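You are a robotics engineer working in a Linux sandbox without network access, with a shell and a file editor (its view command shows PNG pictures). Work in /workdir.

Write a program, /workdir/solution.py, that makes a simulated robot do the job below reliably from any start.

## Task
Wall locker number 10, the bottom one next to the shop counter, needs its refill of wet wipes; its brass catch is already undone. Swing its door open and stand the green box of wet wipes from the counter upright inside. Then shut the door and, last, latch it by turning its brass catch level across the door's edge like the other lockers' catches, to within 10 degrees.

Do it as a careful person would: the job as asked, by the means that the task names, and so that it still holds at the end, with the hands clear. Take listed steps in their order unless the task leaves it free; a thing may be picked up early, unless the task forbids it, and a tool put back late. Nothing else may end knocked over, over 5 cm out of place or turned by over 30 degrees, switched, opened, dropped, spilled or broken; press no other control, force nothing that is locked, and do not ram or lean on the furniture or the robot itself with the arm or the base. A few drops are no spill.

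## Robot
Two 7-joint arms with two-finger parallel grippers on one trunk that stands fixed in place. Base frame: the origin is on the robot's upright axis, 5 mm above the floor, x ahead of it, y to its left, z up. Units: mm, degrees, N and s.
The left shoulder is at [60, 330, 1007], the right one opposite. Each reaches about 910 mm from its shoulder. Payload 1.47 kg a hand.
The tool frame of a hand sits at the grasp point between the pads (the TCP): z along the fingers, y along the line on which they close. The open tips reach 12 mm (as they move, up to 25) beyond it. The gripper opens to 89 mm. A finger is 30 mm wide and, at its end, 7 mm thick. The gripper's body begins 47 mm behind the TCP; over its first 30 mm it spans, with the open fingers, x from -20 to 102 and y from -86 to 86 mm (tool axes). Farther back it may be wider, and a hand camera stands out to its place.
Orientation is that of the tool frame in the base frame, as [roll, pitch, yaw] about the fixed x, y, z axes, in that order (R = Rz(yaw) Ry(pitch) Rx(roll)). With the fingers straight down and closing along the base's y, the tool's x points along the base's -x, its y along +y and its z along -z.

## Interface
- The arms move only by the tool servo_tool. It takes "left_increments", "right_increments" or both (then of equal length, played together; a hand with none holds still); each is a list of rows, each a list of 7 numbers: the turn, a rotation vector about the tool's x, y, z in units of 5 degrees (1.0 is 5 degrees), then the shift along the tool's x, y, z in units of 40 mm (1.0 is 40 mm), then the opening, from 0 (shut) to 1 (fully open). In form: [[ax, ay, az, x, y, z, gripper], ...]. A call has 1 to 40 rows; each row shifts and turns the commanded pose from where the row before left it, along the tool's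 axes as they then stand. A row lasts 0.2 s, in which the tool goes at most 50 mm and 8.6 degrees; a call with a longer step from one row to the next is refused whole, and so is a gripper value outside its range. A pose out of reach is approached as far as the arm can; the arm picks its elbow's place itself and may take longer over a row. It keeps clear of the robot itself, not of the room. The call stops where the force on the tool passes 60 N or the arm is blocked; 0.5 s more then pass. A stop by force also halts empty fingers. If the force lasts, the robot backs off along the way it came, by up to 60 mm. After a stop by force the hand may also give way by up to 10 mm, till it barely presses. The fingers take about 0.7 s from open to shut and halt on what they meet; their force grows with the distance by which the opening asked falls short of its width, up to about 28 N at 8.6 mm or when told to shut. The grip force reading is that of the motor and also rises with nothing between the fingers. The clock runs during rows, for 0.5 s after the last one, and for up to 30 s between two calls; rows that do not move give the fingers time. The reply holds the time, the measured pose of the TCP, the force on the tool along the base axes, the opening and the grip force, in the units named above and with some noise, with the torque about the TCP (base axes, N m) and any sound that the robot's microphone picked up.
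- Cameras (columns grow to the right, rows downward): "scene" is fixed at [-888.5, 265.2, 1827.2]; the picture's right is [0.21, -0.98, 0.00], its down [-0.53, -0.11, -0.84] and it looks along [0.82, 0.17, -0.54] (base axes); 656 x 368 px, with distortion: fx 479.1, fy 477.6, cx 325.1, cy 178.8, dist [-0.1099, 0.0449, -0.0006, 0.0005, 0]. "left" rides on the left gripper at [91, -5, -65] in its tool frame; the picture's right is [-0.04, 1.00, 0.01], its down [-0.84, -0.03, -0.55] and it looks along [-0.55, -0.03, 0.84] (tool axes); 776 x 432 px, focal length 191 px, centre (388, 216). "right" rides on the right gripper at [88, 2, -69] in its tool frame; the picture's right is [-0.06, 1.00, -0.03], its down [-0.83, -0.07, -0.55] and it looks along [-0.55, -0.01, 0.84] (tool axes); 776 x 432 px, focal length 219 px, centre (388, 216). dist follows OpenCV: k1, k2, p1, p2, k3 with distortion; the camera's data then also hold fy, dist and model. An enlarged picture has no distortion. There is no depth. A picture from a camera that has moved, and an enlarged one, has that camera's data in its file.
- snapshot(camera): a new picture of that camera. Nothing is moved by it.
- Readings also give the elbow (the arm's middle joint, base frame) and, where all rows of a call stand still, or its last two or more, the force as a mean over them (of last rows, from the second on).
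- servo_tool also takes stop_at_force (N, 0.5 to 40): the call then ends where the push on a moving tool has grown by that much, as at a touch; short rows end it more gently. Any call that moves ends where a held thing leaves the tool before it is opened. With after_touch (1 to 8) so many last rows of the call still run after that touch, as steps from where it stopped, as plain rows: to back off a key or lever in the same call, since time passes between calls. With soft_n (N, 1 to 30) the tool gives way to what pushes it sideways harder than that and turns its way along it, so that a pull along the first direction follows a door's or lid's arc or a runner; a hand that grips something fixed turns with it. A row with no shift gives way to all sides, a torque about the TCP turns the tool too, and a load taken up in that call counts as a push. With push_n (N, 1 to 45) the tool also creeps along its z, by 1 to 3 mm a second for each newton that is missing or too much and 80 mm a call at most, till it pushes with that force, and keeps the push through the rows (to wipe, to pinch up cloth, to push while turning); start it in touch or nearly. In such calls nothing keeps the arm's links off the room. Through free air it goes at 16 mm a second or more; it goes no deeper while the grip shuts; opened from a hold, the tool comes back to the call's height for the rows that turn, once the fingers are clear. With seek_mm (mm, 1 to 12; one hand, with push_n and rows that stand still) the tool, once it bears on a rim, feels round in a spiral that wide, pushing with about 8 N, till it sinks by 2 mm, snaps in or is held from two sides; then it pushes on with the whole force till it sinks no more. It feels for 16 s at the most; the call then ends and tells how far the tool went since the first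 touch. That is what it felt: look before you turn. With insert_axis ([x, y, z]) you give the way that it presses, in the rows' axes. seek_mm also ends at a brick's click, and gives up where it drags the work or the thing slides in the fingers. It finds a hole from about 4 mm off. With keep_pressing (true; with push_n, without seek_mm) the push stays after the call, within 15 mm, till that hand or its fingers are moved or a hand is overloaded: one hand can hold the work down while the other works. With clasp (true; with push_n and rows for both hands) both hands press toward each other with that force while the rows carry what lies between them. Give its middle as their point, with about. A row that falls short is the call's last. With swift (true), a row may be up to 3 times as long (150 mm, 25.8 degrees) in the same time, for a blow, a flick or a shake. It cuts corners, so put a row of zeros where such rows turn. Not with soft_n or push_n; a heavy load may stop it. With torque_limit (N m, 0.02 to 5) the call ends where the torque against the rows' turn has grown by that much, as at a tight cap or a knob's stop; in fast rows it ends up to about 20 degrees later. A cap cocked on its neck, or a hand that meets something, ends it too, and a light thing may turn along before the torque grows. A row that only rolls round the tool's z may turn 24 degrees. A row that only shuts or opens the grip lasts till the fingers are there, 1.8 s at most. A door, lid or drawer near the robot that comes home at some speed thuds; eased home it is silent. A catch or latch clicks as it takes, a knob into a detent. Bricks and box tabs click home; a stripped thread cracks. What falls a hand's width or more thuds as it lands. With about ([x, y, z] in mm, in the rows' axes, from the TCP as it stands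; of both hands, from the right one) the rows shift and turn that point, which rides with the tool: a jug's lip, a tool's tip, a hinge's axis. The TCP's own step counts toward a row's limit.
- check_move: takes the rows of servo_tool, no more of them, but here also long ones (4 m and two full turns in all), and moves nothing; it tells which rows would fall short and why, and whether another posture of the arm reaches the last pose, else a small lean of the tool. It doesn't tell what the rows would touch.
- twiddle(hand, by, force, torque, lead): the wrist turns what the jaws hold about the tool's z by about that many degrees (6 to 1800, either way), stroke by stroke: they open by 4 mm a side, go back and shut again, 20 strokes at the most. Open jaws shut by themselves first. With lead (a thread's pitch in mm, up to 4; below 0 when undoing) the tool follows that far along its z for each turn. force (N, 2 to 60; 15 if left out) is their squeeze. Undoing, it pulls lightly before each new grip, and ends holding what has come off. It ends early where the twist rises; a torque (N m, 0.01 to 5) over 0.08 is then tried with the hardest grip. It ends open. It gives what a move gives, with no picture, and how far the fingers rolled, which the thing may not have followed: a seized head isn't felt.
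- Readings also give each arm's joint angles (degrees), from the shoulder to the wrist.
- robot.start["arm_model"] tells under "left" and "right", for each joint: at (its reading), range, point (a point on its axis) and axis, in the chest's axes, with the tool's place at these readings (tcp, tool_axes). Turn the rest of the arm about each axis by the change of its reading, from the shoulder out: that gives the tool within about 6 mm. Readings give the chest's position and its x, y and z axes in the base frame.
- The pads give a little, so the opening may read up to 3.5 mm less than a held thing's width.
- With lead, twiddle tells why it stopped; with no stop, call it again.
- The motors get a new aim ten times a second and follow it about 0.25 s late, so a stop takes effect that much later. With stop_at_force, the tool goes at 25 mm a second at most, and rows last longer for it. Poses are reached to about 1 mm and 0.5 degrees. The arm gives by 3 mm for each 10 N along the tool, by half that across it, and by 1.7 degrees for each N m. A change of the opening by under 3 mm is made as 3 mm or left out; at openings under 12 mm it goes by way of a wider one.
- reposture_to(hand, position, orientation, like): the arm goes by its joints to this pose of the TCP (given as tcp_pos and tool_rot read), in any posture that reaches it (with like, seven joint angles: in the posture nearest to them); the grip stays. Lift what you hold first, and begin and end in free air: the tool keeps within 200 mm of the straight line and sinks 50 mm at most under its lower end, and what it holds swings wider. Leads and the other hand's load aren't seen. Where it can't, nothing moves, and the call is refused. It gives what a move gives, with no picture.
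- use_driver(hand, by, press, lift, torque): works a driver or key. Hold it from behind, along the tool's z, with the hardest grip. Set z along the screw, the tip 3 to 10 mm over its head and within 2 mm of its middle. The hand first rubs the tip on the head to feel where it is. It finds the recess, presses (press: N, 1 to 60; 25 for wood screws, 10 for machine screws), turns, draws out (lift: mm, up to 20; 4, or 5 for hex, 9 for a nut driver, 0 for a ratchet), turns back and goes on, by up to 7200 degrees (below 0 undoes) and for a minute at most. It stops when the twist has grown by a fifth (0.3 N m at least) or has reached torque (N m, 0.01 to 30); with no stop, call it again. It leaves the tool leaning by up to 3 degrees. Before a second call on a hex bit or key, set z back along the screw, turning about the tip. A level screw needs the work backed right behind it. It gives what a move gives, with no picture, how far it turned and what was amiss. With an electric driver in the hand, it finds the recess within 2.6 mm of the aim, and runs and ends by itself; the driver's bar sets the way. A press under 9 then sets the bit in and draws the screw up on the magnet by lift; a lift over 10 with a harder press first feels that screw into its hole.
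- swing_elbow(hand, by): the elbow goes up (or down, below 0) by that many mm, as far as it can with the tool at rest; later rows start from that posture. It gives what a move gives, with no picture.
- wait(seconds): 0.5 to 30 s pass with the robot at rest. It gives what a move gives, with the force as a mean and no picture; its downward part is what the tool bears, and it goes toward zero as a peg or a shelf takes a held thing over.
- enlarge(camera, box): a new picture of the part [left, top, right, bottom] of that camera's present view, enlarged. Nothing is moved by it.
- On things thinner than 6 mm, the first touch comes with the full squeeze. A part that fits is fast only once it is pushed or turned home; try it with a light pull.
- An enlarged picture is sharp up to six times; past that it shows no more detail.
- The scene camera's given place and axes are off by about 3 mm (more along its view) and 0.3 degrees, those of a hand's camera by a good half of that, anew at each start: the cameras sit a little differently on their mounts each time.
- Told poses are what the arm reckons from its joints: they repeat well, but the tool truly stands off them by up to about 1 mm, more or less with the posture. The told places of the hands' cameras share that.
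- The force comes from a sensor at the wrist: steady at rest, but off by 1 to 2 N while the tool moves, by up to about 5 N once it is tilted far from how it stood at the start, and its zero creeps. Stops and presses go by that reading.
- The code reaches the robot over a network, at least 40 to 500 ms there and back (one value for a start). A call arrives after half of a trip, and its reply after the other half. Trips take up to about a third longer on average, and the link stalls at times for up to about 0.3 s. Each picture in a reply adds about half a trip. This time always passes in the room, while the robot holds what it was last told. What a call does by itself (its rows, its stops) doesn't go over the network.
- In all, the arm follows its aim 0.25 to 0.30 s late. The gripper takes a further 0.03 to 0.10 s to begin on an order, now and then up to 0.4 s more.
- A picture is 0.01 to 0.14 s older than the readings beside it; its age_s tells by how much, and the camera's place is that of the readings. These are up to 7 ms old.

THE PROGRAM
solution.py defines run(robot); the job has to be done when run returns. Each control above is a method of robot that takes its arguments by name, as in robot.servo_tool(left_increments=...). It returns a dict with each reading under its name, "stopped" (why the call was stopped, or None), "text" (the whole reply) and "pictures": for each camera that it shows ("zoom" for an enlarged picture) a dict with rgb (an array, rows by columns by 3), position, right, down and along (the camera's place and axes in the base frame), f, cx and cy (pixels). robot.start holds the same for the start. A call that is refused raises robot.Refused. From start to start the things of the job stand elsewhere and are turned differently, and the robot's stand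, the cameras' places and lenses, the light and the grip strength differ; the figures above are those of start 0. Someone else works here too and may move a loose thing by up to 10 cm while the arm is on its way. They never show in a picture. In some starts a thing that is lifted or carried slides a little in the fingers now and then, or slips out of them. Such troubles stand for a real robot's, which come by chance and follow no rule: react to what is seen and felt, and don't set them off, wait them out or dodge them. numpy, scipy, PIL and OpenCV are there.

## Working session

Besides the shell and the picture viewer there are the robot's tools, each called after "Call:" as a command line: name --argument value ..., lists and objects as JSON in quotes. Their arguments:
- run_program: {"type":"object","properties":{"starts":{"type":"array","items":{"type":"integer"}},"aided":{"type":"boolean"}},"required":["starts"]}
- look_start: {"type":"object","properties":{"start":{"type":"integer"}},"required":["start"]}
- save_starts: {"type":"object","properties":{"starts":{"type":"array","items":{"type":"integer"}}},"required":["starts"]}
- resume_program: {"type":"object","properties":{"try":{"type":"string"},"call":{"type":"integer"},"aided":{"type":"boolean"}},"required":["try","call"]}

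Start 0 reads:
t: 0.0
left_tcp_pos: [152.9, 608.4, 1271.1]
left_tool_rot: [-179.9, 0.0, -180.0]
left_wrist_force: [0.0, 0.0, 0.0]
left_torque: [0.0, 0.0, 0.0]
left_gripper_width: 88.8
left_grip_force: 0.2
left_joint angles: [-72.9, -21.2, 0.8, 85.4, 0.4, 115.8, 108.0]
left_elbow: [44.2, 275.1, 1299.2]
right_tcp_pos: [318.2, 34.8, 1270.2]
right_tool_rot: [180.0, 0.0, 179.9]
right_wrist_force: [0.0, 0.0, 0.0]
right_torque: [0.0, 0.0, 0.0]
right_gripper_width: 88.8
right_grip_force: 0.0
right_joint angles: [48.8, 11.3, 8.0, 49.9, -1.8, 118.8, -124.2]
right_elbow: [125.9, -243.9, 1284.0]
chest position: [-0.2, 0.0, 1007.1]
chest axes: [[1.0, -0.0005, 0.0], [0.0005, 1.0, 0.0], [0.0, 0.0, 1.0]]
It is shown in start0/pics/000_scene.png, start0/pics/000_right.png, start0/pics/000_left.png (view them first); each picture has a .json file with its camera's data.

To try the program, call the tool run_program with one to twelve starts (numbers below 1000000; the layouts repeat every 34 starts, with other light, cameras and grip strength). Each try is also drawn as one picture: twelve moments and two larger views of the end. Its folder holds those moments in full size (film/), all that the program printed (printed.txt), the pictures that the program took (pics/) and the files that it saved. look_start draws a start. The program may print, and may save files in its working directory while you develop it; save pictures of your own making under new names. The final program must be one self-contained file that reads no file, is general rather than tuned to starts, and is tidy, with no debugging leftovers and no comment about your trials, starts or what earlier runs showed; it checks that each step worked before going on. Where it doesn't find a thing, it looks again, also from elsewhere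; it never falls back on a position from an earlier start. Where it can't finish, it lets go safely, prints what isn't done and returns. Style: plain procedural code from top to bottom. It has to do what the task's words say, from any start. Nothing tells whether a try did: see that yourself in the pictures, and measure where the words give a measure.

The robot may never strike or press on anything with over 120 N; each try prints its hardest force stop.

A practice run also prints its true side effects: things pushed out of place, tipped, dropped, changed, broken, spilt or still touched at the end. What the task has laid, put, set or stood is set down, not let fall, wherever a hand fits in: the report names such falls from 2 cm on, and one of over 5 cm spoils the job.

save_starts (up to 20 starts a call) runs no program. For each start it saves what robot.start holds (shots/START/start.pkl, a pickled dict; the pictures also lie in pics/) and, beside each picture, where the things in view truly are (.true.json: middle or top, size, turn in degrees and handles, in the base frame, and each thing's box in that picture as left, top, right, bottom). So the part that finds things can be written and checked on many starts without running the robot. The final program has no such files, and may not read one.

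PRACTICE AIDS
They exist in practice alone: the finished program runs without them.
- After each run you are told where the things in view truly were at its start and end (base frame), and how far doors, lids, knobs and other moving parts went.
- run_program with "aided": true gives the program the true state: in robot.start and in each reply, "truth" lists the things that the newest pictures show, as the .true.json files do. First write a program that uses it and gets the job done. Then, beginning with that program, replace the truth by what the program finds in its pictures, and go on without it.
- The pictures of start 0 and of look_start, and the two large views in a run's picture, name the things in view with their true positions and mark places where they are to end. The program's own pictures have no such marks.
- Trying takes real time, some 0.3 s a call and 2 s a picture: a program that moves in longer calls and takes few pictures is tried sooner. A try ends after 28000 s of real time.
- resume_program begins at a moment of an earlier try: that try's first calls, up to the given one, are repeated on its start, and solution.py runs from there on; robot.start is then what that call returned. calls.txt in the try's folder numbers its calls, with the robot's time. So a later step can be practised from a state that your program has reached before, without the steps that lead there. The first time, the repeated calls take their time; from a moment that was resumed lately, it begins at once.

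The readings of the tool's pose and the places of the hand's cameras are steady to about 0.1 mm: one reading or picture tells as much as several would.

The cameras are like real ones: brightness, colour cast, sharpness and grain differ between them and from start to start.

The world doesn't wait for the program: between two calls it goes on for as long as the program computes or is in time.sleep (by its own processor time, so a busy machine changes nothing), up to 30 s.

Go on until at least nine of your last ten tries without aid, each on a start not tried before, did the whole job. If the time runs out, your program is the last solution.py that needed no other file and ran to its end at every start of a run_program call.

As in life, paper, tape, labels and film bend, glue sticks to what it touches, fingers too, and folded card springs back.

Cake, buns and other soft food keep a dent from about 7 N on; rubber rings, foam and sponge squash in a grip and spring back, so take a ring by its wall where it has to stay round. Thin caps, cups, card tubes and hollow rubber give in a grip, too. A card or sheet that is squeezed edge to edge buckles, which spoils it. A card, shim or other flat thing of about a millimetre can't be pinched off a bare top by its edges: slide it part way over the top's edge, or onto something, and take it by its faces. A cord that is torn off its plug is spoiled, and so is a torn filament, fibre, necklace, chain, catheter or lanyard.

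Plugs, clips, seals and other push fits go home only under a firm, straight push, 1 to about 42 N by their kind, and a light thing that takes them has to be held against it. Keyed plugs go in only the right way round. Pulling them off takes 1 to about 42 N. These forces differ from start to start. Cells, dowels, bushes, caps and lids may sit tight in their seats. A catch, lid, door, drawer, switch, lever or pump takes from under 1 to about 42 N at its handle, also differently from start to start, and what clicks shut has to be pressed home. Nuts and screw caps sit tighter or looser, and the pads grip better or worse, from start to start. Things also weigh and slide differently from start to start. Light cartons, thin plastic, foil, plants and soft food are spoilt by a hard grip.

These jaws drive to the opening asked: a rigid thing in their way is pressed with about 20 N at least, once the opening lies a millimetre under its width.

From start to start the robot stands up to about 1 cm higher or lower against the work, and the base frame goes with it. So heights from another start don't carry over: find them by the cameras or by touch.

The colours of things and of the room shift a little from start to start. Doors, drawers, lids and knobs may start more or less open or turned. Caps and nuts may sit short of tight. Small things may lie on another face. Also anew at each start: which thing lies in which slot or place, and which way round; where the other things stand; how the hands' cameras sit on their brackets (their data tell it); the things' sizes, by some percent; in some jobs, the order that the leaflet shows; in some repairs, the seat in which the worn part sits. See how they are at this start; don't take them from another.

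```bash
cd /workdir; ls -laR . | head -50; for f in start0/pics/*.json; do echo $f; cat $f; echo; done; nproc; python3 -V
```

```text
.:
total 16
drwxr-xr-x  4 agent agent 4096 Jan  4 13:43 .
drwxr-xr-x 22 root  root  4096 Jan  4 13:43 ..
drwxr-xr-x  2 agent agent 4096 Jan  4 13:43 pics
drwxr-xr-x  3 agent agent 4096 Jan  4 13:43 start0

./pics:
total 8
drwxr-xr-x 2 agent agent 4096 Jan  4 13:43 .
drwxr-xr-x 4 agent agent 4096 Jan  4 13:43 ..

./start0:
total 12
drwxr-xr-x 3 agent agent 4096 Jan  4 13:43 .
drwxr-xr-x 4 agent agent 4096 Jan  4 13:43 ..
drwxr-xr-x 2 agent agent 4096 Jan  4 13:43 pics

./start0/pics:
total 1348
drwxr-xr-x 2 agent agent   4096 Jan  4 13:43 .
drwxr-xr-x 3 agent agent   4096 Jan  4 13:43 ..
-rw-r--r-- 1 agent agent    196 Jan  1  1970 000_left.json
-rw-r--r-- 1 agent agent 462691 Jan  1  1970 000_left.png
-rw-r--r-- 1 agent agent    196 Jan  1  1970 000_right.json
-rw-r--r-- 1 agent agent 521738 Jan  1  1970 000_right.png
-rw-r--r-- 1 agent agent    276 Jan  1  1970 000_scene.json
-rw-r--r-- 1 agent agent 371246 Jan  1  1970 000_scene.png
start0/pics/000_left.json
{"position": [61.7, 604.4, 1335.7], "right": [0.0432, 0.999, -0.0084], "down": [0.8354, -0.0315, 0.5488], "along": [0.5481, -0.0307, -0.8358], "f": 191.2, "cx": 388.0, "cy": 216.0, "age_s": 0.038}
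start0/pics/000_right.json
{"position": [231.5, 37.0, 1340.1], "right": [0.0615, 0.9977, 0.0276], "down": [0.8341, -0.0665, 0.5475], "along": [0.5481, -0.0107, -0.8364], "f": 218.8, "cx": 388.0, "cy": 216.0, "age_s": 0.053}
start0/pics/000_scene.json
{"position": [-888.5, 265.2, 1827.2], "right": [0.2052, -0.9787, 0.0], "down": [-0.5305, -0.1112, -0.8403], "along": [0.8225, 0.1724, -0.5421], "f": 479.1, "cx": 325.1, "cy": 178.8, "fy": 477.6, "dist": [-0.1099, 0.0449, -0.0006, 0.0005, 0], "model": "radial", "age_s": 0.028}
2
Python 3.13.15
```

View /workdir/start0/pics/000_scene.png

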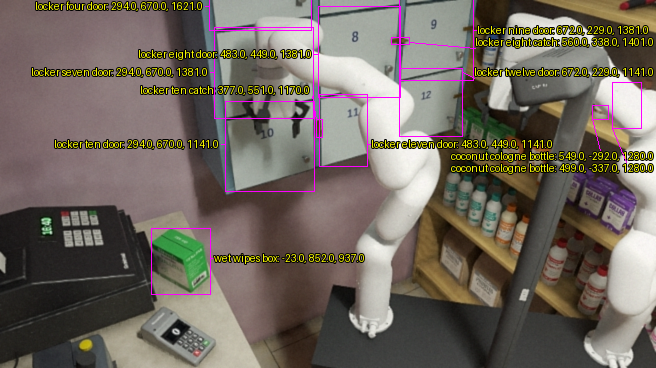

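View /workdir/start0/pics/000_right.png

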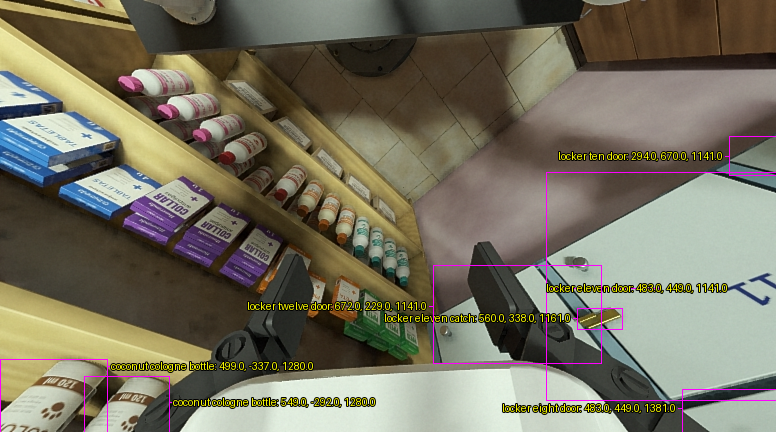

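View /workdir/start0/pics/000_left.png

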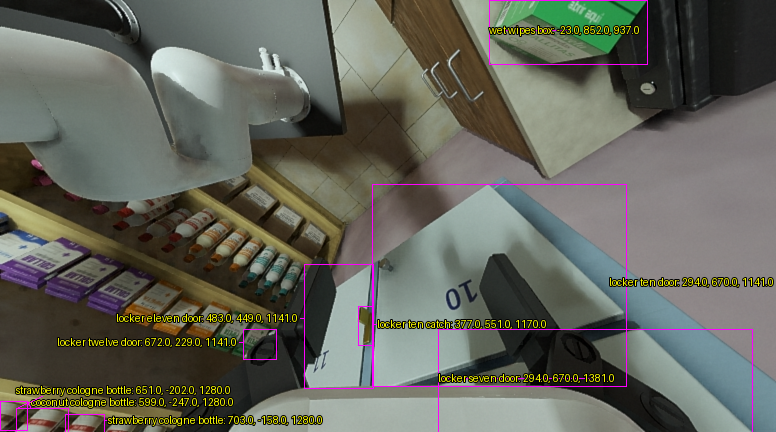

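Call:
save_starts --starts '[0,1,2,3,4,5,6,7,8,9,10,11,12,13,14,15,16,17,18,19]'

```text
shots/0: start.pkl, pics/000_scene.true.json, pics/000_right.true.json, pics/000_left.true.json
shots/1: start.pkl, pics/000_scene.true.json, pics/000_right.true.json, pics/000_left.true.json
shots/2: start.pkl, pics/000_scene.true.json, pics/000_right.true.json, pics/000_left.true.json
shots/3: start.pkl, pics/000_scene.true.json, pics/000_right.true.json, pics/000_left.true.json
shots/4: start.pkl, pics/000_scene.true.json, pics/000_right.true.json, pics/000_left.true.json
shots/5: start.pkl, pics/000_scene.true.json, pics/000_right.true.json, pics/000_left.true.json
shots/6: start.pkl, pics/000_scene.true.json, pics/000_right.true.json, pics/000_left.true.json
shots/7: start.pkl, pics/000_scene.true.json, pics/000_right.true.json, pics/000_left.true.json
shots/8: start.pkl, pics/000_scene.true.json, pics/000_right.true.json, pics/000_left.true.json
shots/9: start.pkl, pics/000_scene.true.json, pics/000_right.true.json, pics/000_left.true.json
shots/10: start.pkl, pics/000_scene.true.json, pics/000_right.true.json, pics/000_left.true.json
shots/11: start.pkl, pics/000_scene.true.json, pics/000_right.true.json, pics/000_left.true.json
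shots/12: start.pkl, pics/000_scene.true.json, pics/000_right.true.json, pics/000_left.true.json
shots/13: start.pkl, pics/000_scene.true.json, pics/000_right.true.json, pics/000_left.true.json
shots/14: start.pkl, pics/000_scene.true.json, pics/000_right.true.json, pics/000_left.true.json
shots/15: start.pkl, pics/000_scene.true.json, pics/000_right.true.json, pics/000_left.true.json
shots/16: start.pkl, pics/000_scene.true.json, pics/000_right.true.json, pics/000_left.true.json
shots/17: start.pkl, pics/000_scene.true.json, pics/000_right.true.json, pics/000_left.true.json
shots/18: start.pkl, pics/000_scene.true.json, pics/000_right.true.json, pics/000_left.true.json
shots/19: start.pkl, pics/000_scene.true.json, pics/000_right.true.json, pics/000_left.true.json
```

Call:
look_start --start 1

```text
t: 0.0
left_tcp_pos: [194.2, 255.4, 1354.0]
left_tool_rot: [179.9, -0.1, -180.0]
left_wrist_force: [0.0, 0.0, 0.0]
left_torque: [0.0, 0.0, 0.0]
left_gripper_width: 89.0
left_grip_force: 0.1
left_joint angles: [53.2, -28.0, -8.0, 68.0, -5.8, 139.8, -138.3]
left_elbow: [11.1, 408.0, 1289.9]
right_tcp_pos: [318.0, 36.9, 1267.9]
right_tool_rot: [-180.0, 0.0, 180.0]
right_wrist_force: [0.0, 0.0, 0.0]
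right_torque: [0.0, 0.0, 0.0]
right_gripper_width: 89.0
right_grip_force: 0.0
right_joint angles: [49.2, 11.0, 7.5, 50.9, -1.6, 118.2, -124.1]
right_elbow: [125.0, -243.8, 1285.0]
chest position: [0.2, 0.1, 1007.1]
chest axes: [[1.0, 0.0, 0.0], [0.0, 1.0, 0.0], [0.0, 0.0, 1.0]]
pictures: runs/002_start1/pics/000_scene.png, runs/002_start1/pics/000_right.png, runs/002_start1/pics/000_left.png
```

```bash
cd /workdir; ls . shots shots/0 shots/0/pics runs; for f in shots/0/pics/*.true.json; do echo $f; cat $f; echo; done; python3 -c "
import pickle
d=pickle.load(open('shots/0/start.pkl','rb'))
for k,v in d.items():
    if k=='pictures':
        for c,p in v.items(): print(c,{a:(b if a!='rgb' else b.shape) for a,b in p.items()})
    else: print(k,v)
"
```

```text
.:
pics
runs
shots
start0

runs:
002_start1

shots:
0
1
10
11
12
13
14
15
16
17
18
19
2
3
4
5
6
7
8
9

shots/0:
pics
start.pkl

shots/0/pics:
000_left.json
000_left.png
000_left.true.json
000_right.json
000_right.png
000_right.true.json
000_scene.json
000_scene.png
000_scene.true.json
shots/0/pics/000_left.true.json
{"time_s": 0.0, "things": [{"name": "locker ten door", "centre": [294.0, 670.0, 1141.0], "handles": [[336.0, 580.0, 1081.0]], "moves": "turns", "axis": [0.0, 0.0, -1.0], "pivot": [203.0, 767.0, 1031.0], "now": 0.0, "shut_open": [0.0, 88.0], "box": [372, 184, 626, 386]}, {"name": "wet wipes box", "centre": [-23.0, 852.0, 937.0], "size": [124.0, 75.0, 124.0], "yaw": 70.0, "tilt": 0, "foot_top_z": [875.0, 999.0], "box": [489, 0, 647, 64]}, {"name": "locker ten catch", "centre": [377.0, 551.0, 1170.0], "handles": [[371.0, 545.0, 1161.0]], "moves": "turns", "axis": [0.76, 0.65, 0.0], "pivot": [383.0, 556.0, 1161.0], "now": 90.0, "shut_open": [0.0, 90.0], "box": [358, 306, 373, 345]}, {"name": "locker seven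 door", "centre": [294.0, 670.0, 1381.0], "handles": [[336.0, 580.0, 1321.0]], "moves": "turns", "axis": [0.0, 0.0, -1.0], "pivot": [203.0, 767.0, 1271.0], "now": 0.0, "shut_open": [0.0, 88.0], "box": [438, 329, 752, 432]}, {"name": "locker eight door", "centre": [483.0, 449.0, 1381.0], "handles": [[525.0, 360.0, 1321.0]], "moves": "turns", "axis": [0.0, 0.0, -1.0], "pivot": [392.0, 547.0, 1271.0], "now": 0.0, "shut_open": [0.0, 88.0]}, {"name": "locker four door", "centre": [294.0, 670.0, 1621.0], "handles": [[336.0, 580.0, 1561.0]], "moves": "turns", "axis": [0.0, 0.0, -1.0], "pivot": [203.0, 767.0, 1511.0], "now": 0.0, "shut_open": [0.0, 88.0]}, {"name": "locker eleven door", "centre": [483.0, 449.0, 1141.0], "handles": [[525.0, 360.0, 1081.0]], "moves": "turns", "axis": [0.0, 0.0, -1.0], "pivot": [392.0, 547.0, 1031.0], "now": 0.0, "shut_open": [0.0, 88.0], "box": [304, 264, 373, 388]}, {"name": "coconut cologne bottle", "centre": [599.0, -247.0, 1280.0], "size": [46.0, 46.0, 130.0], "yaw": -137.0, "tilt": 0, "foot_top_z": [1215.0, 1345.0], "box": [0, 401, 27, 430]}, {"name": "coconut cologne bottle", "centre": [549.0, -292.0, 1280.0], "size": [46.0, 46.0, 130.0], "yaw": -123.0, "tilt": 0, "foot_top_z": [1215.0, 1345.0]}, {"name": "locker eleven catch", "centre": [560.0, 338.0, 1161.0], "handles": [[560.0, 325.0, 1161.0]], "moves": "turns", "axis": [0.76, 0.65, 0.0], "pivot": [572.0, 336.0, 1161.0], "now": -0.0, "shut_open": [0.0, 90.0]}, {"name": "strawberry cologne bottle", "centre": [651.0, -202.0, 1280.0], "size": [46.0, 46.0, 130.0], "yaw": -125.0, "tilt": 0, "foot_top_z": [1215.0, 1345.0], "box": [16, 408, 68, 432]}, {"name": "locker eight catch", "centre": [560.0, 338.0, 1401.0], "handles": [[560.0, 325.0, 1401.0]], "moves": "turns", "axis": [0.76, 0.65, 0.0],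 "pivot": [572.0, 336.0, 1401.0], "now": -0.0, "shut_open": [0.0, 90.0]}, {"name": "coconut cologne bottle", "centre": [499.0, -337.0, 1280.0], "size": [46.0, 46.0, 130.0], "yaw": -128.0, "tilt": 0, "foot_top_z": [1215.0, 1345.0]}, {"name": "locker nine door", "centre": [672.0, 229.0, 1381.0], "handles": [[714.0, 140.0, 1321.0]], "moves": "turns", "axis": [0.0, 0.0, -1.0], "pivot": [581.0, 327.0, 1271.0], "now": 0.0, "shut_open": [0.0, 88.0]}, {"name": "locker twelve door", "centre": [672.0, 229.0, 1141.0], "handles": [[714.0, 140.0, 1081.0]], "moves": "turns", "axis": [0.0, 0.0, -1.0], "pivot": [581.0, 327.0, 1031.0], "now": 0.0, "shut_open": [0.0, 88.0], "box": [243, 329, 276, 359]}, {"name": "strawberry cologne bottle", "centre": [703.0, -158.0, 1280.0], "size": [46.0, 46.0, 130.0], "yaw": -126.0, "tilt": 0, "foot_top_z": [1215.0, 1345.0], "box": [65, 414, 104, 432]}]}
shots/0/pics/000_right.true.json
{"time_s": 0.0, "things": [{"name": "locker ten door", "centre": [294.0, 670.0, 1141.0], "handles": [[336.0, 580.0, 1081.0]], "moves": "turns", "axis": [0.0, 0.0, -1.0], "pivot": [203.0, 767.0, 1031.0], "now": 0.0, "shut_open": [0.0, 88.0], "box": [729, 136, 776, 175]}, {"name": "wet wipes box", "centre": [-23.0, 852.0, 937.0], "size": [124.0, 75.0, 124.0], "yaw": 70.0, "tilt": 0, "foot_top_z": [875.0, 999.0]}, {"name": "locker ten catch", "centre": [377.0, 551.0, 1170.0], "handles": [[371.0, 545.0, 1161.0]], "moves": "turns", "axis": [0.76, 0.65, 0.0], "pivot": [383.0, 556.0, 1161.0], "now": 90.0, "shut_open": [0.0, 90.0]}, {"name": "locker seven door", "centre": [294.0, 670.0, 1381.0], "handles": [[336.0, 580.0, 1321.0]], "moves": "turns", "axis": [0.0, 0.0, -1.0], "pivot": [203.0, 767.0, 1271.0], "now": 0.0, "shut_open": [0.0, 88.0]}, {"name": "locker eight door", "centre":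 [483.0, 449.0, 1381.0], "handles": [[525.0, 360.0, 1321.0]], "moves": "turns", "axis": [0.0, 0.0, -1.0], "pivot": [392.0, 547.0, 1271.0], "now": 0.0, "shut_open": [0.0, 88.0], "box": [682, 389, 776, 432]}, {"name": "locker four door", "centre": [294.0, 670.0, 1621.0], "handles": [[336.0, 580.0, 1561.0]], "moves": "turns", "axis": [0.0, 0.0, -1.0], "pivot": [203.0, 767.0, 1511.0], "now": 0.0, "shut_open": [0.0, 88.0]}, {"name": "locker eleven door", "centre": [483.0, 449.0, 1141.0], "handles": [[525.0, 360.0, 1081.0]], "moves": "turns", "axis": [0.0, 0.0, -1.0], "pivot": [392.0, 547.0, 1031.0], "now": 0.0, "shut_open": [0.0, 88.0], "box": [546, 172, 776, 400]}, {"name": "coconut cologne bottle", "centre": [599.0, -247.0, 1280.0], "size": [46.0, 46.0, 130.0], "yaw": -137.0, "tilt": 0, "foot_top_z": [1215.0, 1345.0]}, {"name": "coconut cologne bottle", "centre": [549.0, -292.0, 1280.0], "size": [46.0, 46.0, 130.0], "yaw": -123.0, "tilt": 0, "foot_top_z": [1215.0, 1345.0], "box": [84, 376, 169, 432]}, {"name": "locker eleven catch", "centre": [560.0, 338.0, 1161.0], "handles": [[560.0, 325.0, 1161.0]], "moves": "turns", "axis": [0.76, 0.65, 0.0], "pivot": [572.0, 336.0, 1161.0], "now": -0.0, "shut_open": [0.0, 90.0], "box": [577, 308, 622, 329]}, {"name": "strawberry cologne bottle", "centre": [651.0, -202.0, 1280.0], "size": [46.0, 46.0, 130.0], "yaw": -125.0, "tilt": 0, "foot_top_z": [1215.0, 1345.0]}, {"name": "locker eight catch", "centre": [560.0, 338.0, 1401.0], "handles": [[560.0, 325.0, 1401.0]], "moves": "turns", "axis": [0.76, 0.65, 0.0], "pivot": [572.0, 336.0, 1401.0], "now": -0.0, "shut_open": [0.0, 90.0]}, {"name": "coconut cologne bottle", "centre": [499.0, -337.0, 1280.0], "size": [46.0, 46.0, 130.0], "yaw": -128.0, "tilt": 0, "foot_top_z": [1215.0, 1345.0],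 "box": [0, 359, 107, 432]}, {"name": "locker nine door", "centre": [672.0, 229.0, 1381.0], "handles": [[714.0, 140.0, 1321.0]], "moves": "turns", "axis": [0.0, 0.0, -1.0], "pivot": [581.0, 327.0, 1271.0], "now": 0.0, "shut_open": [0.0, 88.0]}, {"name": "locker twelve door", "centre": [672.0, 229.0, 1141.0], "handles": [[714.0, 140.0, 1081.0]], "moves": "turns", "axis": [0.0, 0.0, -1.0], "pivot": [581.0, 327.0, 1031.0], "now": 0.0, "shut_open": [0.0, 88.0], "box": [433, 265, 601, 363]}, {"name": "strawberry cologne bottle", "centre": [703.0, -158.0, 1280.0], "size": [46.0, 46.0, 130.0], "yaw": -126.0, "tilt": 0, "foot_top_z": [1215.0, 1345.0]}]}
shots/0/pics/000_scene.true.json
{"time_s": 0.0, "things": [{"name": "locker ten door", "centre": [294.0, 670.0, 1141.0], "handles": [[336.0, 580.0, 1081.0]], "moves": "turns", "axis": [0.0, 0.0, -1.0], "pivot": [203.0, 767.0, 1031.0], "now": 0.0, "shut_open": [0.0, 88.0], "box": [225, 101, 314, 191]}, {"name": "wet wipes box", "centre": [-23.0, 852.0, 937.0], "size": [124.0, 75.0, 124.0], "yaw": 70.0, "tilt": 0, "foot_top_z": [875.0, 999.0], "box": [151, 228, 210, 294]}, {"name": "locker ten catch", "centre": [377.0, 551.0, 1170.0], "handles": [[371.0, 545.0, 1161.0]], "moves": "turns", "axis": [0.76, 0.65, 0.0], "pivot": [383.0, 556.0, 1161.0], "now": 90.0, "shut_open": [0.0, 90.0], "box": [316, 119, 322, 137]}, {"name": "locker seven door", "centre": [294.0, 670.0, 1381.0], "handles": [[336.0, 580.0, 1321.0]], "moves": "turns", "axis": [0.0, 0.0, -1.0], "pivot": [203.0, 767.0, 1271.0], "now": 0.0, "shut_open": [0.0, 88.0], "box": [214, 27, 313, 118]}, {"name": "locker eight door", "centre": [483.0, 449.0, 1381.0], "handles": [[525.0, 360.0, 1321.0]], "moves": "turns", "axis": [0.0, 0.0, -1.0], "pivot": [392.0, 547.0, 1271.0],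 "now": 0.0, "shut_open": [0.0, 88.0], "box": [318, 6, 400, 97]}, {"name": "locker four door", "centre": [294.0, 670.0, 1621.0], "handles": [[336.0, 580.0, 1561.0]], "moves": "turns", "axis": [0.0, 0.0, -1.0], "pivot": [203.0, 767.0, 1511.0], "now": 0.0, "shut_open": [0.0, 88.0], "box": [209, -19, 311, 30]}, {"name": "locker eleven door", "centre": [483.0, 449.0, 1141.0], "handles": [[525.0, 360.0, 1081.0]], "moves": "turns", "axis": [0.0, 0.0, -1.0], "pivot": [392.0, 547.0, 1031.0], "now": 0.0, "shut_open": [0.0, 88.0], "box": [319, 94, 367, 166]}, {"name": "coconut cologne bottle", "centre": [599.0, -247.0, 1280.0], "size": [46.0, 46.0, 130.0], "yaw": -137.0, "tilt": 0, "foot_top_z": [1215.0, 1345.0]}, {"name": "coconut cologne bottle", "centre": [549.0, -292.0, 1280.0], "size": [46.0, 46.0, 130.0], "yaw": -123.0, "tilt": 0, "foot_top_z": [1215.0, 1345.0], "box": [592, 105, 608, 119]}, {"name": "locker eleven catch", "centre": [560.0, 338.0, 1161.0], "handles": [[560.0, 325.0, 1161.0]], "moves": "turns", "axis": [0.76, 0.65, 0.0], "pivot": [572.0, 336.0, 1161.0], "now": -0.0, "shut_open": [0.0, 90.0]}, {"name": "strawberry cologne bottle", "centre": [651.0, -202.0, 1280.0], "size": [46.0, 46.0, 130.0], "yaw": -125.0, "tilt": 0, "foot_top_z": [1215.0, 1345.0]}, {"name": "locker eight catch", "centre": [560.0, 338.0, 1401.0], "handles": [[560.0, 325.0, 1401.0]], "moves": "turns", "axis": [0.76, 0.65, 0.0], "pivot": [572.0, 336.0, 1401.0], "now": -0.0, "shut_open": [0.0, 90.0], "box": [391, 37, 409, 44]}, {"name": "coconut cologne bottle", "centre": [499.0, -337.0, 1280.0], "size": [46.0, 46.0, 130.0], "yaw": -128.0, "tilt": 0, "foot_top_z": [1215.0, 1345.0], "box": [612, 82, 641, 128]}, {"name": "locker nine door", "centre": [672.0, 229.0, 1381.0], "handles": [[714.0, 140.0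, 1321.0]], "moves": "turns", "axis": [0.0, 0.0, -1.0], "pivot": [581.0, 327.0, 1271.0], "now": 0.0, "shut_open": [0.0, 88.0], "box": [399, -3, 473, 80]}, {"name": "locker twelve door", "centre": [672.0, 229.0, 1141.0], "handles": [[714.0, 140.0, 1081.0]], "moves": "turns", "axis": [0.0, 0.0, -1.0], "pivot": [581.0, 327.0, 1031.0], "now": 0.0, "shut_open": [0.0, 88.0], "box": [399, 68, 462, 136]}, {"name": "strawberry cologne bottle", "centre": [703.0, -158.0, 1280.0], "size": [46.0, 46.0, 130.0], "yaw": -126.0, "tilt": 0, "foot_top_z": [1215.0, 1345.0]}]}
stopped None
text t: 0.0
left_tcp_pos: [152.9, 608.4, 1271.1]
left_tool_rot: [-179.9, 0.0, -180.0]
left_wrist_force: [0.0, 0.0, 0.0]
left_torque: [0.0, 0.0, 0.0]
left_gripper_width: 88.8
left_grip_force: 0.2
left_joint angles: [-72.9, -21.2, 0.8, 85.4, 0.4, 115.8, 108.0]
left_elbow: [44.2, 275.1, 1299.2]
right_tcp_pos: [318.2, 34.8, 1270.2]
right_tool_rot: [180.0, 0.0, 179.9]
right_wrist_force: [0.0, 0.0, 0.0]
right_torque: [0.0, 0.0, 0.0]
right_gripper_width: 88.8
right_grip_force: 0.0
right_joint angles: [48.8, 11.3, 8.0, 49.9, -1.8, 118.8, -124.2]
right_elbow: [125.9, -243.9, 1284.0]
chest position: [-0.2, 0.0, 1007.1]
chest axes: [[1.0, -0.0005, 0.0], [0.0005, 1.0, 0.0], [0.0, 0.0, 1.0]]
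t 0.0
left_tcp_pos [152.9, 608.4, 1271.1]
left_tool_rot [-179.9, 0.0, -180.0]
left_wrist_force [0.0, 0.0, 0.0]
left_torque [0.0, 0.0, 0.0]
left_gripper_width 88.8
left_grip_force 0.2
left_joint angles [-72.9, -21.2, 0.8, 85.4, 0.4, 115.8, 108.0]
left_elbow [44.2, 275.1, 1299.2]
right_tcp_pos [318.2, 34.8, 1270.2]
right_tool_rot [180.0, 0.0, 179.9]
right_wrist_force [0.0, 0.0, 0.0]
right_torque [0.0, 0.0, 0.0]
right_gripper_width 88.8
right_grip_force 0.0
right_joint angles [48.8, 11.3, 8.0, 49.9, -1.8, 118.8, -124.2]
right_elbow [125.9, -243.9, 1284.0]
chest position [-0.2, 0.0, 1007.1]
chest axes [[1.0, -0.0005, 0.0], [0.0005, 1.0, 0.0], [0.0, 0.0, 1.0]]
scene {'position': array([-888.5,  265.2, 1827.2]), 'right': array([ 0.2052, -0.9787,  0.    ]), 'down': array([-0.5305, -0.1112, -0.8403]), 'along': array([ 0.8225,  0.1724, -0.5421]), 'f': 479.1, 'cx': 325.1, 'cy': 178.8, 'fy': 477.6, 'dist': array([-0.1099,  0.0449, -0.0006,  0.0005,  0.    ]), 'model': 'radial', 'age_s': 0.028, 'rgb': (368, 656, 3)}
right {'position': array([ 231.5,   37. , 1340.1]), 'right': array([0.0615, 0.9977, 0.0276]), 'down': array([ 0.8341, -0.0665,  0.5475]), 'along': array([ 0.5481, -0.0107, -0.8364]), 'f': 218.8, 'cx': 388.0, 'cy': 216.0, 'age_s': 0.053, 'rgb': (432, 776, 3)}
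left {'position': array([  61.7,  604.4, 1335.7]), 'right': array([ 0.0432,  0.999 , -0.0084]), 'down': array([ 0.8354, -0.0315,  0.5488]), 'along': array([ 0.5481, -0.0307, -0.8358]), 'f': 191.2, 'cx': 388.0, 'cy': 216.0, 'age_s': 0.038, 'rgb': (432, 776, 3)}
arm_model {'left': {'at': [-72.94, -21.2, 0.81, 85.42, 0.36, 115.83, 107.98], 'range': [[-175.0, 175.0], [-116.0, 118.0], [-175.0, 175.0], [-3.0, 181.0], [-175.0, 175.0], [-95.0, 178.0], [-175.0, 175.0]], 'point': [[60.0, 330.0, 0.0], [60.0, 330.0, 0.0], [28.9, 228.7, 273.2], [44.0, 275.3, 292.2], [129.1, 536.4, 510.9], [129.1, 536.4, 510.9], [152.6, 608.6, 413.8]], 'axis': [[0.0, 0.0, -1.0], [-0.956, 0.2934, 0.0], [0.1061, 0.3457, -0.9323], [-0.952, 0.3061, 0.0051], [-0.2777, -0.8566, -0.4349], [-0.9512, 0.3087, -0.0005], [-0.0002, 0.0009, 1.0]], 'slides': [False, False, False, False, False, False, False], 'tcp': [152.6, 608.5, 264.0], 'tool_axes': [[-1.0, 0.0, -0.0002], [0.0, 1.0, -0.0009], [0.0002, -0.0009, -1.0]]}, 'right': {'at': [48.82, 11.32, 8.01, 49.91, -1.81, 118.85, -124.16], 'range': [[-175.0, 175.0], [-116.0, 118.0], [-175.0, 175.0], [-3.0, 181.0], [-175.0, 175.0], [-95.0, 178.0], [-175.0, 175.0]], 'point': [[60.0, -330.0, 0.0], [60.0, -330.0, 0.0], [97.9, -286.7, 287.3], [125.9, -243.5, 277.1], [275.4, -27.7, 510.3], [275.4, -27.7, 510.3], [318.2, 35.2, 413.3]], 'axis': [[0.0, 0.0, 1.0], [-0.7527, 0.6584, 0.0], [0.1293, 0.1478, 0.9805], [-0.8353, 0.5491, 0.0274], [0.4921, 0.7244, 0.4828], [-0.8271, 0.562, -0.0003], [0.0005, 0.0001, -1.0]], 'slides': [False, False, False, False, False, False, False], 'tcp': [318.3, 35.2, 263.5], 'tool_axes': [[-1.0, 0.0006, -0.0005], [0.0006, 1.0, 0.0001], [0.0005, 0.0001, -1.0]]}}
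```

View /workdir/runs/002_start1/pics/000_scene.png

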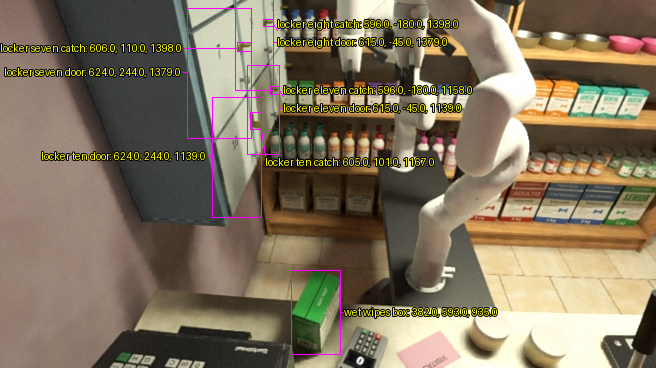

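Call:
save_starts --starts '[20,21,22,23,24,25,26,27,28,29,30,31,32,33]'

```text
shots/20: start.pkl, pics/000_scene.true.json, pics/000_right.true.json, pics/000_left.true.json
shots/21: start.pkl, pics/000_scene.true.json, pics/000_right.true.json, pics/000_left.true.json
shots/22: start.pkl, pics/000_scene.true.json, pics/000_right.true.json, pics/000_left.true.json
shots/23: start.pkl, pics/000_scene.true.json, pics/000_right.true.json, pics/000_left.true.json
shots/24: start.pkl, pics/000_scene.true.json, pics/000_right.true.json, pics/000_left.true.json
shots/25: start.pkl, pics/000_scene.true.json, pics/000_right.true.json, pics/000_left.true.json
shots/26: start.pkl, pics/000_scene.true.json, pics/000_right.true.json, pics/000_left.true.json
shots/27: start.pkl, pics/000_scene.true.json, pics/000_right.true.json, pics/000_left.true.json
shots/28: start.pkl, pics/000_scene.true.json, pics/000_right.true.json, pics/000_left.true.json
shots/29: start.pkl, pics/000_scene.true.json, pics/000_right.true.json, pics/000_left.true.json
shots/30: start.pkl, pics/000_scene.true.json, pics/000_right.true.json, pics/000_left.true.json
shots/31: start.pkl, pics/000_scene.true.json, pics/000_right.true.json, pics/000_left.true.json
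shots/32: start.pkl, pics/000_scene.true.json, pics/000_right.true.json, pics/000_left.true.json
shots/33: start.pkl, pics/000_scene.true.json, pics/000_right.true.json, pics/000_left.true.json
```

```bash
cd /workdir; cat > util.py <<'E'
import pickle, json, glob, numpy as np
def load(s):
    d=pickle.load(open(f'shots/{s}/start.pkl','rb'))
    T={}
    for f in glob.glob(f'shots/{s}/pics/*.true.json'):
        for t in json.load(open(f))['things']:
            T.setdefault(t['name'],t)
    return d,T
E
python3 -c "
from util import *
names=set()
for s in range(34):
    d,T=load(s)
    names|=set(T)
    D=T.get('locker ten door');C=T.get('locker ten catch');B=T.get('wet wipes box')
    ax=C['axis'] if C else [0,0]
    print(s,'piv',D['pivot'],D['now'],D['shut_open'],'ang %.0f'%np.degrees(np.arctan2(ax[1],ax[0])),'catch',C and C['pivot'],C and C['now'],'box',B and (B['centre'],B['size'],B['yaw'],B['tilt']),'L',d['left_tcp_pos'],'R',d['right_tcp_pos'],'cam',d['pictures']['scene']['position'])
print(names)
"
python3 -c "
from util import *
from PIL import Image
for k in range(4):
    im=Image.new('RGB',(656*3,368*3))
    for i in range(9):
        s=k*9+i
        if s>33: break
        d,T=load(s); p=Image.fromarray(d['pictures']['scene']['rgb']); print(s,p.size,d['pictures']['scene']['f'],d['pictures']['left']['rgb'].shape,d['pictures']['left']['f'],d['pictures']['right']['f'], d['pictures']['left'].keys())
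        im.paste(p.resize((656,368)),(i%3*656,i//3*368))
    im.save(f'pics/sheet{k}.png')
"
```

```text
0 piv [203.0, 767.0, 1031.0] 0.0 [0.0, 88.0] ang 41 catch [383.0, 556.0, 1161.0] 90.0 box ([-23.0, 852.0, 937.0], [124.0, 75.0, 124.0], 70.0, 0) L [152.9, 608.4, 1271.1] R [318.2, 34.8, 1270.2] cam [-888.5  265.2 1827.2]
1 piv [623.0, 377.0, 1028.0] 0.0 [0.0, 88.0] ang -2 catch [613.0, 100.0, 1158.0] 90.0 box ([382.0, 593.0, 935.0], [126.0, 65.0, 126.0], -108.0, 0) L [194.2, 255.4, 1354.0] R [318.0, 36.9, 1267.9] cam [ 332.5 1065.2 1655. ]
2 piv [704.0, 444.0, 1034.0] 0.0 [0.0, 88.0] ang -2 catch [695.0, 167.0, 1164.0] 90.0 box ([631.0, 664.0, 937.0], [118.0, 71.0, 118.0], 172.0, 0) L [219.5, 233.4, 1342.0] R [320.5, -6.6, 1273.5] cam [ 171.7  818.2 1823. ]
3 piv [609.0, 486.0, 1034.0] 0.0 [0.0, 88.0] ang 6 catch [637.0, 210.0, 1164.0] 90.0 box ([497.0, 645.0, 941.0], [126.0, 70.0, 126.0], 13.0, 0) L [257.5, 295.6, 1274.1] R [318.6, 32.1, 1273.9] cam [ 283.1  874.6 1870. ]
4 piv [766.0, -136.0, 1030.0] 0.0 [0.0, 88.0] ang -45 catch [568.0, -330.0, 1160.0] 90.0 box ([806.0, 125.0, 931.0], [114.0, 69.0, 114.0], -60.0, 0) L [316.2, 51.9, 1270.6] R [322.6, -222.7, 1270.5] cam [ 675.3  442.8 1885.1]
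5 piv [777.0, -140.0, 1042.0] 0.0 [0.0, 88.0] ang -47 catch [573.0, -327.0, 1172.0] 90.0 box ([840.0, 92.0, 945.0], [118.0, 75.0, 118.0], -127.0, 0) L [314.4, 62.5, 1282.3] R [320.6, -224.5, 1282.2] cam [ 609.3  421.3 1917.1]
6 piv [422.0, -648.0, 1036.0] 0.0 [0.0, 88.0] ang -92 catch [145.0, -638.0, 1166.0] 90.0 box ([634.0, -640.0, 938.0], [117.0, 69.0, 117.0], -173.0, 0) L [318.7, -31.1, 1276.0] R [319.3, -437.0, 1275.6] cam [-311.9 -294.2 1742.8]
7 piv [613.0, 488.0, 1036.0] 0.0 [0.0, 88.0] ang 3 catch [625.0, 212.0, 1166.0] 90.0 box ([364.0, 715.0, 935.0], [112.0, 74.0, 112.0], 84.0, 0) L [223.6, 230.6, 1340.5] R [318.6, 30.0, 1274.7] cam [  24.6  912.9 1754.3]
8 piv [523.0, -629.0, 1043.0] 0.0 [0.0, 88.0] ang -88 catch [246.0, -638.0, 1173.0] 90.0 box ([738.0, -500.0, 946.0], [119.0, 67.0, 119.0], -95.0, 0) L [320.1, -11.2, 1282.3] R [249.4, -302.5, 1309.5] cam [1105.1 -216.6 1757.3]
9 piv [771.0, -153.0, 1028.0] 0.0 [0.0, 88.0] ang -46 catch [570.0, -344.0, 1158.0] 90.0 box ([859.0, 55.0, 931.0], [119.0, 68.0, 119.0], 68.0, 0) L [313.0, 66.6, 1268.0] R [297.5, -254.4, 1267.3] cam [ 931.4  484.2 1772.4]
10 piv [379.0, -703.0, 1039.0] 0.0 [0.0, 88.0] ang -94 catch [103.0, -684.0, 1169.0] 90.0 box ([589.0, -553.0, 939.0], [112.0, 66.0, 112.0], -96.0, 0) L [317.5, -44.4, 1278.8] R [187.8, -259.0, 1322.4] cam [1033.  -334.6 1731.2]
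11 piv [759.0, -147.0, 1037.0] 0.0 [0.0, 88.0] ang -46 catch [560.0, -339.0, 1167.0] 90.0 box ([801.0, 73.0, 940.0], [119.0, 71.0, 119.0], 173.0, 0) L [316.7, 51.3, 1276.5] R [288.1, -265.1, 1277.1] cam [1041.4  598.2 2091.6]
12 piv [785.0, -139.0, 1045.0] 0.0 [0.0, 88.0] ang -45 catch [588.0, -334.0, 1175.0] 90.0 box ([848.0, 74.0, 947.0], [117.0, 69.0, 117.0], 108.0, 0) L [390.8, 16.2, 1284.3] R [289.9, -262.3, 1285.5] cam [ 783.8  447.1 1856.3]
13 piv [684.0, 482.0, 1030.0] 0.0 [0.0, 88.0] ang 1 catch [685.0, 205.0, 1160.0] 90.0 box ([551.0, 688.0, 938.0], [128.0, 67.0, 128.0], 79.0, 0) L [251.7, 299.9, 1313.1] R [320.6, 6.0, 1269.8] cam [ 202.9  890.2 1839.7]
14 piv [717.0, -110.0, 1039.0] 0.0 [0.0, 88.0] ang -42 catch [531.0, -315.0, 1169.0] 90.0 box ([683.0, 178.0, 943.0], [119.0, 74.0, 119.0], -123.0, 0) L [313.3, 67.1, 1279.3] R [299.5, -252.5, 1279.2] cam [ 780.9  397.6 1916.4]
15 piv [796.0, -79.0, 1038.0] 0.0 [0.0, 88.0] ang -41 catch [615.0, -289.0, 1168.0] 90.0 box ([922.0, 76.0, 946.0], [128.0, 70.0, 128.0], -20.0, 0) L [388.9, 45.0, 1277.9] R [329.4, -213.3, 1278.2] cam [ 775.9  449.2 1918.9]
16 piv [798.0, -153.0, 1040.0] 0.0 [0.0, 88.0] ang -45 catch [601.0, -348.0, 1170.0] 90.0 box ([865.0, 76.0, 948.0], [128.0, 69.0, 128.0], -142.0, 0) L [317.1, 45.9, 1279.8] R [290.5, -262.9, 1279.0] cam [1192.1  674.4 1960.3]
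17 piv [689.0, 435.0, 1031.0] 0.0 [0.0, 88.0] ang -5 catch [664.0, 159.0, 1161.0] 90.0 box ([627.0, 645.0, 939.0], [128.0, 69.0, 128.0], 69.0, 0) L [341.5, 435.5, 1271.2] R [319.2, 29.8, 1269.8] cam [ 335.8  891.9 1873.9]
18 piv [662.0, -106.0, 1035.0] 0.0 [0.0, 88.0] ang -41 catch [479.0, -315.0, 1165.0] 90.0 box ([775.0, 44.0, 941.0], [124.0, 72.0, 124.0], 5.0, 0) L [391.9, 8.1, 1274.6] R [319.6, -226.3, 1275.6] cam [ 714.3  501.8 1853.1]
19 piv [625.0, 474.0, 1030.0] 0.0 [0.0, 88.0] ang 3 catch [642.0, 198.0, 1160.0] 90.0 box ([492.0, 652.0, 935.0], [122.0, 72.0, 122.0], 2.0, 0) L [217.3, 235.5, 1317.2] R [317.2, 45.1, 1269.4] cam [ 215.5 1065.7 1637.2]
20 piv [562.0, -582.0, 1036.0] 0.0 [0.0, 88.0] ang -84 catch [286.0, -608.0, 1166.0] 90.0 box ([752.0, -362.0, 944.0], [128.0, 68.0, 128.0], -154.0, 0) L [319.3, -26.1, 1275.0] R [336.2, -364.7, 1275.5] cam [ 990.8 -340.9 1893.5]
21 piv [725.0, -81.0, 1034.0] 0.0 [0.0, 88.0] ang -46 catch [525.0, -274.0, 1164.0] 90.0 box ([778.0, 127.0, 941.0], [126.0, 72.0, 126.0], -7.0, 0) L [312.2, 72.1, 1305.5] R [330.4, -209.5, 1273.3] cam [1406.6 1145.  1969.3]
22 piv [742.0, 387.0, 1044.0] 0.0 [0.0, 88.0] ang -3 catch [727.0, 110.0, 1174.0] 90.0 box ([641.0, 598.0, 946.0], [116.0, 66.0, 116.0], -88.0, 0) L [234.3, 218.3, 1327.9] R [391.3, -12.8, 1284.1] cam [ 469.1  818.3 1894. ]
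23 piv [579.0, 540.0, 1029.0] 0.0 [0.0, 88.0] ang 5 catch [602.0, 264.0, 1159.0] 90.0 box ([356.0, 702.0, 934.0], [121.0, 74.0, 121.0], -90.0, 0) L [180.9, 265.3, 1348.3] R [320.3, 5.0, 1268.9] cam [ 213.4 1014.1 1753.3]
24 piv [526.0, -663.0, 1042.0] 0.0 [0.0, 88.0] ang -87 catch [250.0, -676.0, 1172.0] 90.0 box ([718.0, -427.0, 950.0], [128.0, 65.0, 128.0], -59.0, 0) L [320.3, -8.9, 1281.4] R [223.1, -321.7, 1313.1] cam [1029.9 -205.1 1855.4]
25 piv [635.0, -139.0, 1043.0] 0.0 [0.0, 88.0] ang -46 catch [434.0, -329.0, 1173.0] 90.0 box ([656.0, 245.0, 951.0], [128.0, 69.0, 128.0], 42.0, 0) L [315.2, 57.6, 1283.0] R [325.1, -218.9, 1282.9] cam [ 698.8  617.  1786.6]
26 piv [799.0, -74.0, 1033.0] 0.0 [0.0, 88.0] ang -41 catch [615.0, -282.0, 1163.0] 90.0 box ([865.0, 83.0, 940.0], [126.0, 74.0, 126.0], -29.0, 0) L [306.7, 92.5, 1272.6] R [344.8, -185.5, 1273.1] cam [ 719.3  666.3 2157.6]
27 piv [812.0, -194.0, 1045.0] 0.0 [0.0, 88.0] ang -48 catch [606.0, -379.0, 1175.0] 90.0 box ([859.0, 104.0, 953.0], [128.0, 69.0, 128.0], -148.0, 0) L [390.8, 19.3, 1284.6] R [246.3, -204.7, 1330.7] cam [1196.2  216.2 1870. ]
28 piv [645.0, -72.0, 1036.0] 0.0 [0.0, 88.0] ang -41 catch [465.0, -282.0, 1166.0] 90.0 box ([691.0, 188.0, 940.0], [120.0, 75.0, 120.0], 88.0, 0) L [389.5, 39.9, 1276.8] R [323.8, -220.3, 1275.5] cam [ 700.1  605.3 1818.9]
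29 piv [627.0, 449.0, 1046.0] 0.0 [0.0, 88.0] ang 2 catch [634.0, 172.0, 1176.0] 90.0 box ([507.0, 644.0, 947.0], [114.0, 75.0, 114.0], 61.0, 0) L [192.3, 256.4, 1353.7] R [318.4, 34.7, 1285.5] cam [ 204.6  948.6 1809.2]
30 piv [630.0, 380.0, 1045.0] 0.0 [0.0, 88.0] ang -4 catch [611.0, 103.0, 1175.0] 90.0 box ([454.0, 611.0, 946.0], [114.0, 69.0, 114.0], -140.0, 0) L [273.5, 280.3, 1284.8] R [319.0, 30.9, 1284.9] cam [ 437.7 1147.3 2153.7]
31 piv [649.0, -153.0, 1041.0] 0.0 [0.0, 88.0] ang -45 catch [453.0, -348.0, 1171.0] 90.0 box ([682.0, 133.0, 944.0], [117.0, 70.0, 117.0], 144.0, 0) L [317.5, 41.9, 1312.4] R [292.0, -260.3, 1281.5] cam [ 765.2  603.6 1683.2]
32 piv [643.0, -64.0, 1028.0] 0.0 [0.0, 88.0] ang -41 catch [463.0, -275.0, 1158.0] 90.0 box ([739.0, 129.0, 930.0], [115.0, 75.0, 115.0], -43.0, 0) L [388.4, 51.7, 1268.5] R [276.2, -160.4, 1298.9] cam [ 772.3  528.4 1826.1]
33 piv [783.0, -70.0, 1044.0] 0.0 [0.0, 88.0] ang -43 catch [592.0, -271.0, 1174.0] 90.0 box ([883.0, 129.0, 945.0], [114.0, 68.0, 114.0], 151.0, 0) L [387.7, 54.8, 1284.1] R [274.8, -164.0, 1283.6] cam [ 728.1  772.7 2131.2]
{'locker ten catch', 'strawberry cologne bottle', 'locker eleven door', 'card reader cancel key', 'locker eight catch', 'card reader enter key', 'locker eleven catch', 'locker seven catch', 'locker five catch', 'locker nine door', 'locker ten door', 'locker eight door', 'locker seven door', 'locker five door', 'locker twelve door', 'card reader five key', 'coconut cologne bottle', 'locker four door', 'locker four catch', 'wet wipes box'}
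0 (656, 368) 479.1 (432, 776, 3) 191.2 218.8 dict_keys(['position', 'right', 'down', 'along', 'f', 'cx', 'cy', 'age_s', 'rgb'])
1 (656, 368) 353.7 (432, 776, 3) 202.2 215.0 dict_keys(['position', 'right', 'down', 'along', 'f', 'cx', 'cy', 'age_s', 'rgb'])
2 (656, 368) 398.0 (432, 776, 3) 191.7 192.7 dict_keys(['position', 'right', 'down', 'along', 'f', 'cx', 'cy', 'age_s', 'rgb'])
3 (656, 368) 399.1 (432, 776, 3) 218.4 189.7 dict_keys(['position', 'right', 'down', 'along', 'f', 'cx', 'cy', 'age_s', 'rgb'])
4 (656, 368) 401.6 (432, 776, 3) 179.0 187.0 dict_keys(['position', 'right', 'down', 'along', 'f', 'cx', 'cy', 'age_s', 'rgb'])
5 (656, 368) 413.6 (432, 776, 3) 181.7 203.5 dict_keys(['position', 'right', 'down', 'along', 'f', 'cx', 'cy', 'age_s', 'rgb'])
6 (656, 368) 483.9 (432, 776, 3) 226.0 178.9 dict_keys(['position', 'right', 'down', 'along', 'f', 'cx', 'cy', 'age_s', 'rgb'])
7 (656, 368) 362.0 (432, 776, 3) 183.7 206.2 dict_keys(['position', 'right', 'down', 'along', 'f', 'cx', 'cy', 'age_s', 'rgb'])
8 (656, 368) 372.6 (432, 776, 3) 206.8 206.5 dict_keys(['position', 'right', 'down', 'along', 'f', 'cx', 'cy', 'age_s', 'rgb'])
9 (656, 368) 380.8 (432, 776, 3) 193.5 191.3 dict_keys(['position', 'right', 'down', 'along', 'f', 'cx', 'cy', 'age_s', 'rgb'])
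10 (656, 368) 378.6 (432, 776, 3) 209.4 178.8 dict_keys(['position', 'right', 'down', 'along', 'f', 'cx', 'cy', 'age_s', 'rgb'])
11 (656, 368) 483.9 (432, 776, 3) 190.6 181.2 dict_keys(['position', 'right', 'down', 'along', 'f', 'cx', 'cy', 'age_s', 'rgb'])
12 (656, 368) 380.8 (432, 776, 3) 200.2 213.1 dict_keys(['position', 'right', 'down', 'along', 'f', 'cx', 'cy', 'age_s', 'rgb'])
13 (656, 368) 373.4 (432, 776, 3) 211.6 186.4 dict_keys(['position', 'right', 'down', 'along', 'f', 'cx', 'cy', 'age_s', 'rgb'])
14 (656, 368) 353.6 (432, 776, 3) 185.6 213.8 dict_keys(['position', 'right', 'down', 'along', 'f', 'cx', 'cy', 'age_s', 'rgb'])
15 (656, 368) 446.7 (432, 776, 3) 212.0 215.2 dict_keys(['position', 'right', 'down', 'along', 'f', 'cx', 'cy', 'age_s', 'rgb'])
16 (656, 368) 478.2 (432, 776, 3) 218.3 183.4 dict_keys(['position', 'right', 'down', 'along', 'f', 'cx', 'cy', 'age_s', 'rgb'])
17 (656, 368) 385.3 (432, 776, 3) 181.1 182.8 dict_keys(['position', 'right', 'down', 'along', 'f', 'cx', 'cy', 'age_s', 'rgb'])
18 (656, 368) 452.2 (432, 776, 3) 202.2 183.5 dict_keys(['position', 'right', 'down', 'along', 'f', 'cx', 'cy', 'age_s', 'rgb'])
19 (656, 368) 382.4 (432, 776, 3) 204.2 217.3 dict_keys(['position', 'right', 'down', 'along', 'f', 'cx', 'cy', 'age_s', 'rgb'])
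20 (656, 368) 352.0 (432, 776, 3) 219.2 186.2 dict_keys(['position', 'right', 'down', 'along', 'f', 'cx', 'cy', 'age_s', 'rgb'])
21 (656, 368) 455.8 (432, 776, 3) 220.4 201.4 dict_keys(['position', 'right', 'down', 'along', 'f', 'cx', 'cy', 'age_s', 'rgb'])
22 (656, 368) 332.9 (432, 776, 3) 187.8 214.1 dict_keys(['position', 'right', 'down', 'along', 'f', 'cx', 'cy', 'age_s', 'rgb'])
23 (656, 368) 346.0 (432, 776, 3) 188.0 199.2 dict_keys(['position', 'right', 'down', 'along', 'f', 'cx', 'cy', 'age_s', 'rgb'])
24 (656, 368) 358.8 (432, 776, 3) 193.7 217.0 dict_keys(['position', 'right', 'down', 'along', 'f', 'cx', 'cy', 'age_s', 'rgb'])
25 (656, 368) 359.1 (432, 776, 3) 207.0 213.9 dict_keys(['position', 'right', 'down', 'along', 'f', 'cx', 'cy', 'age_s', 'rgb'])
26 (656, 368) 465.0 (432, 776, 3) 213.0 184.7 dict_keys(['position', 'right', 'down', 'along', 'f', 'cx', 'cy', 'age_s', 'rgb'])
27 (656, 368) 333.9 (432, 776, 3) 209.6 209.5 dict_keys(['position', 'right', 'down', 'along', 'f', 'cx', 'cy', 'age_s', 'rgb'])
28 (656, 368) 384.4 (432, 776, 3) 204.2 206.6 dict_keys(['position', 'right', 'down', 'along', 'f', 'cx', 'cy', 'age_s', 'rgb'])
29 (656, 368) 389.9 (432, 776, 3) 191.6 187.5 dict_keys(['position', 'right', 'down', 'along', 'f', 'cx', 'cy', 'age_s', 'rgb'])
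30 (656, 368) 469.7 (432, 776, 3) 223.5 210.4 dict_keys(['position', 'right', 'down', 'along', 'f', 'cx', 'cy', 'age_s', 'rgb'])
31 (656, 368) 366.4 (432, 776, 3) 193.3 183.4 dict_keys(['position', 'right', 'down', 'along', 'f', 'cx', 'cy', 'age_s', 'rgb'])
32 (656, 368) 355.2 (432, 776, 3) 203.2 211.0 dict_keys(['position', 'right', 'down', 'along', 'f', 'cx', 'cy', 'age_s', 'rgb'])
33 (656, 368) 455.8 (432, 776, 3) 225.3 191.7 dict_keys(['position', 'right', 'down', 'along', 'f', 'cx', 'cy', 'age_s', 'rgb'])
```

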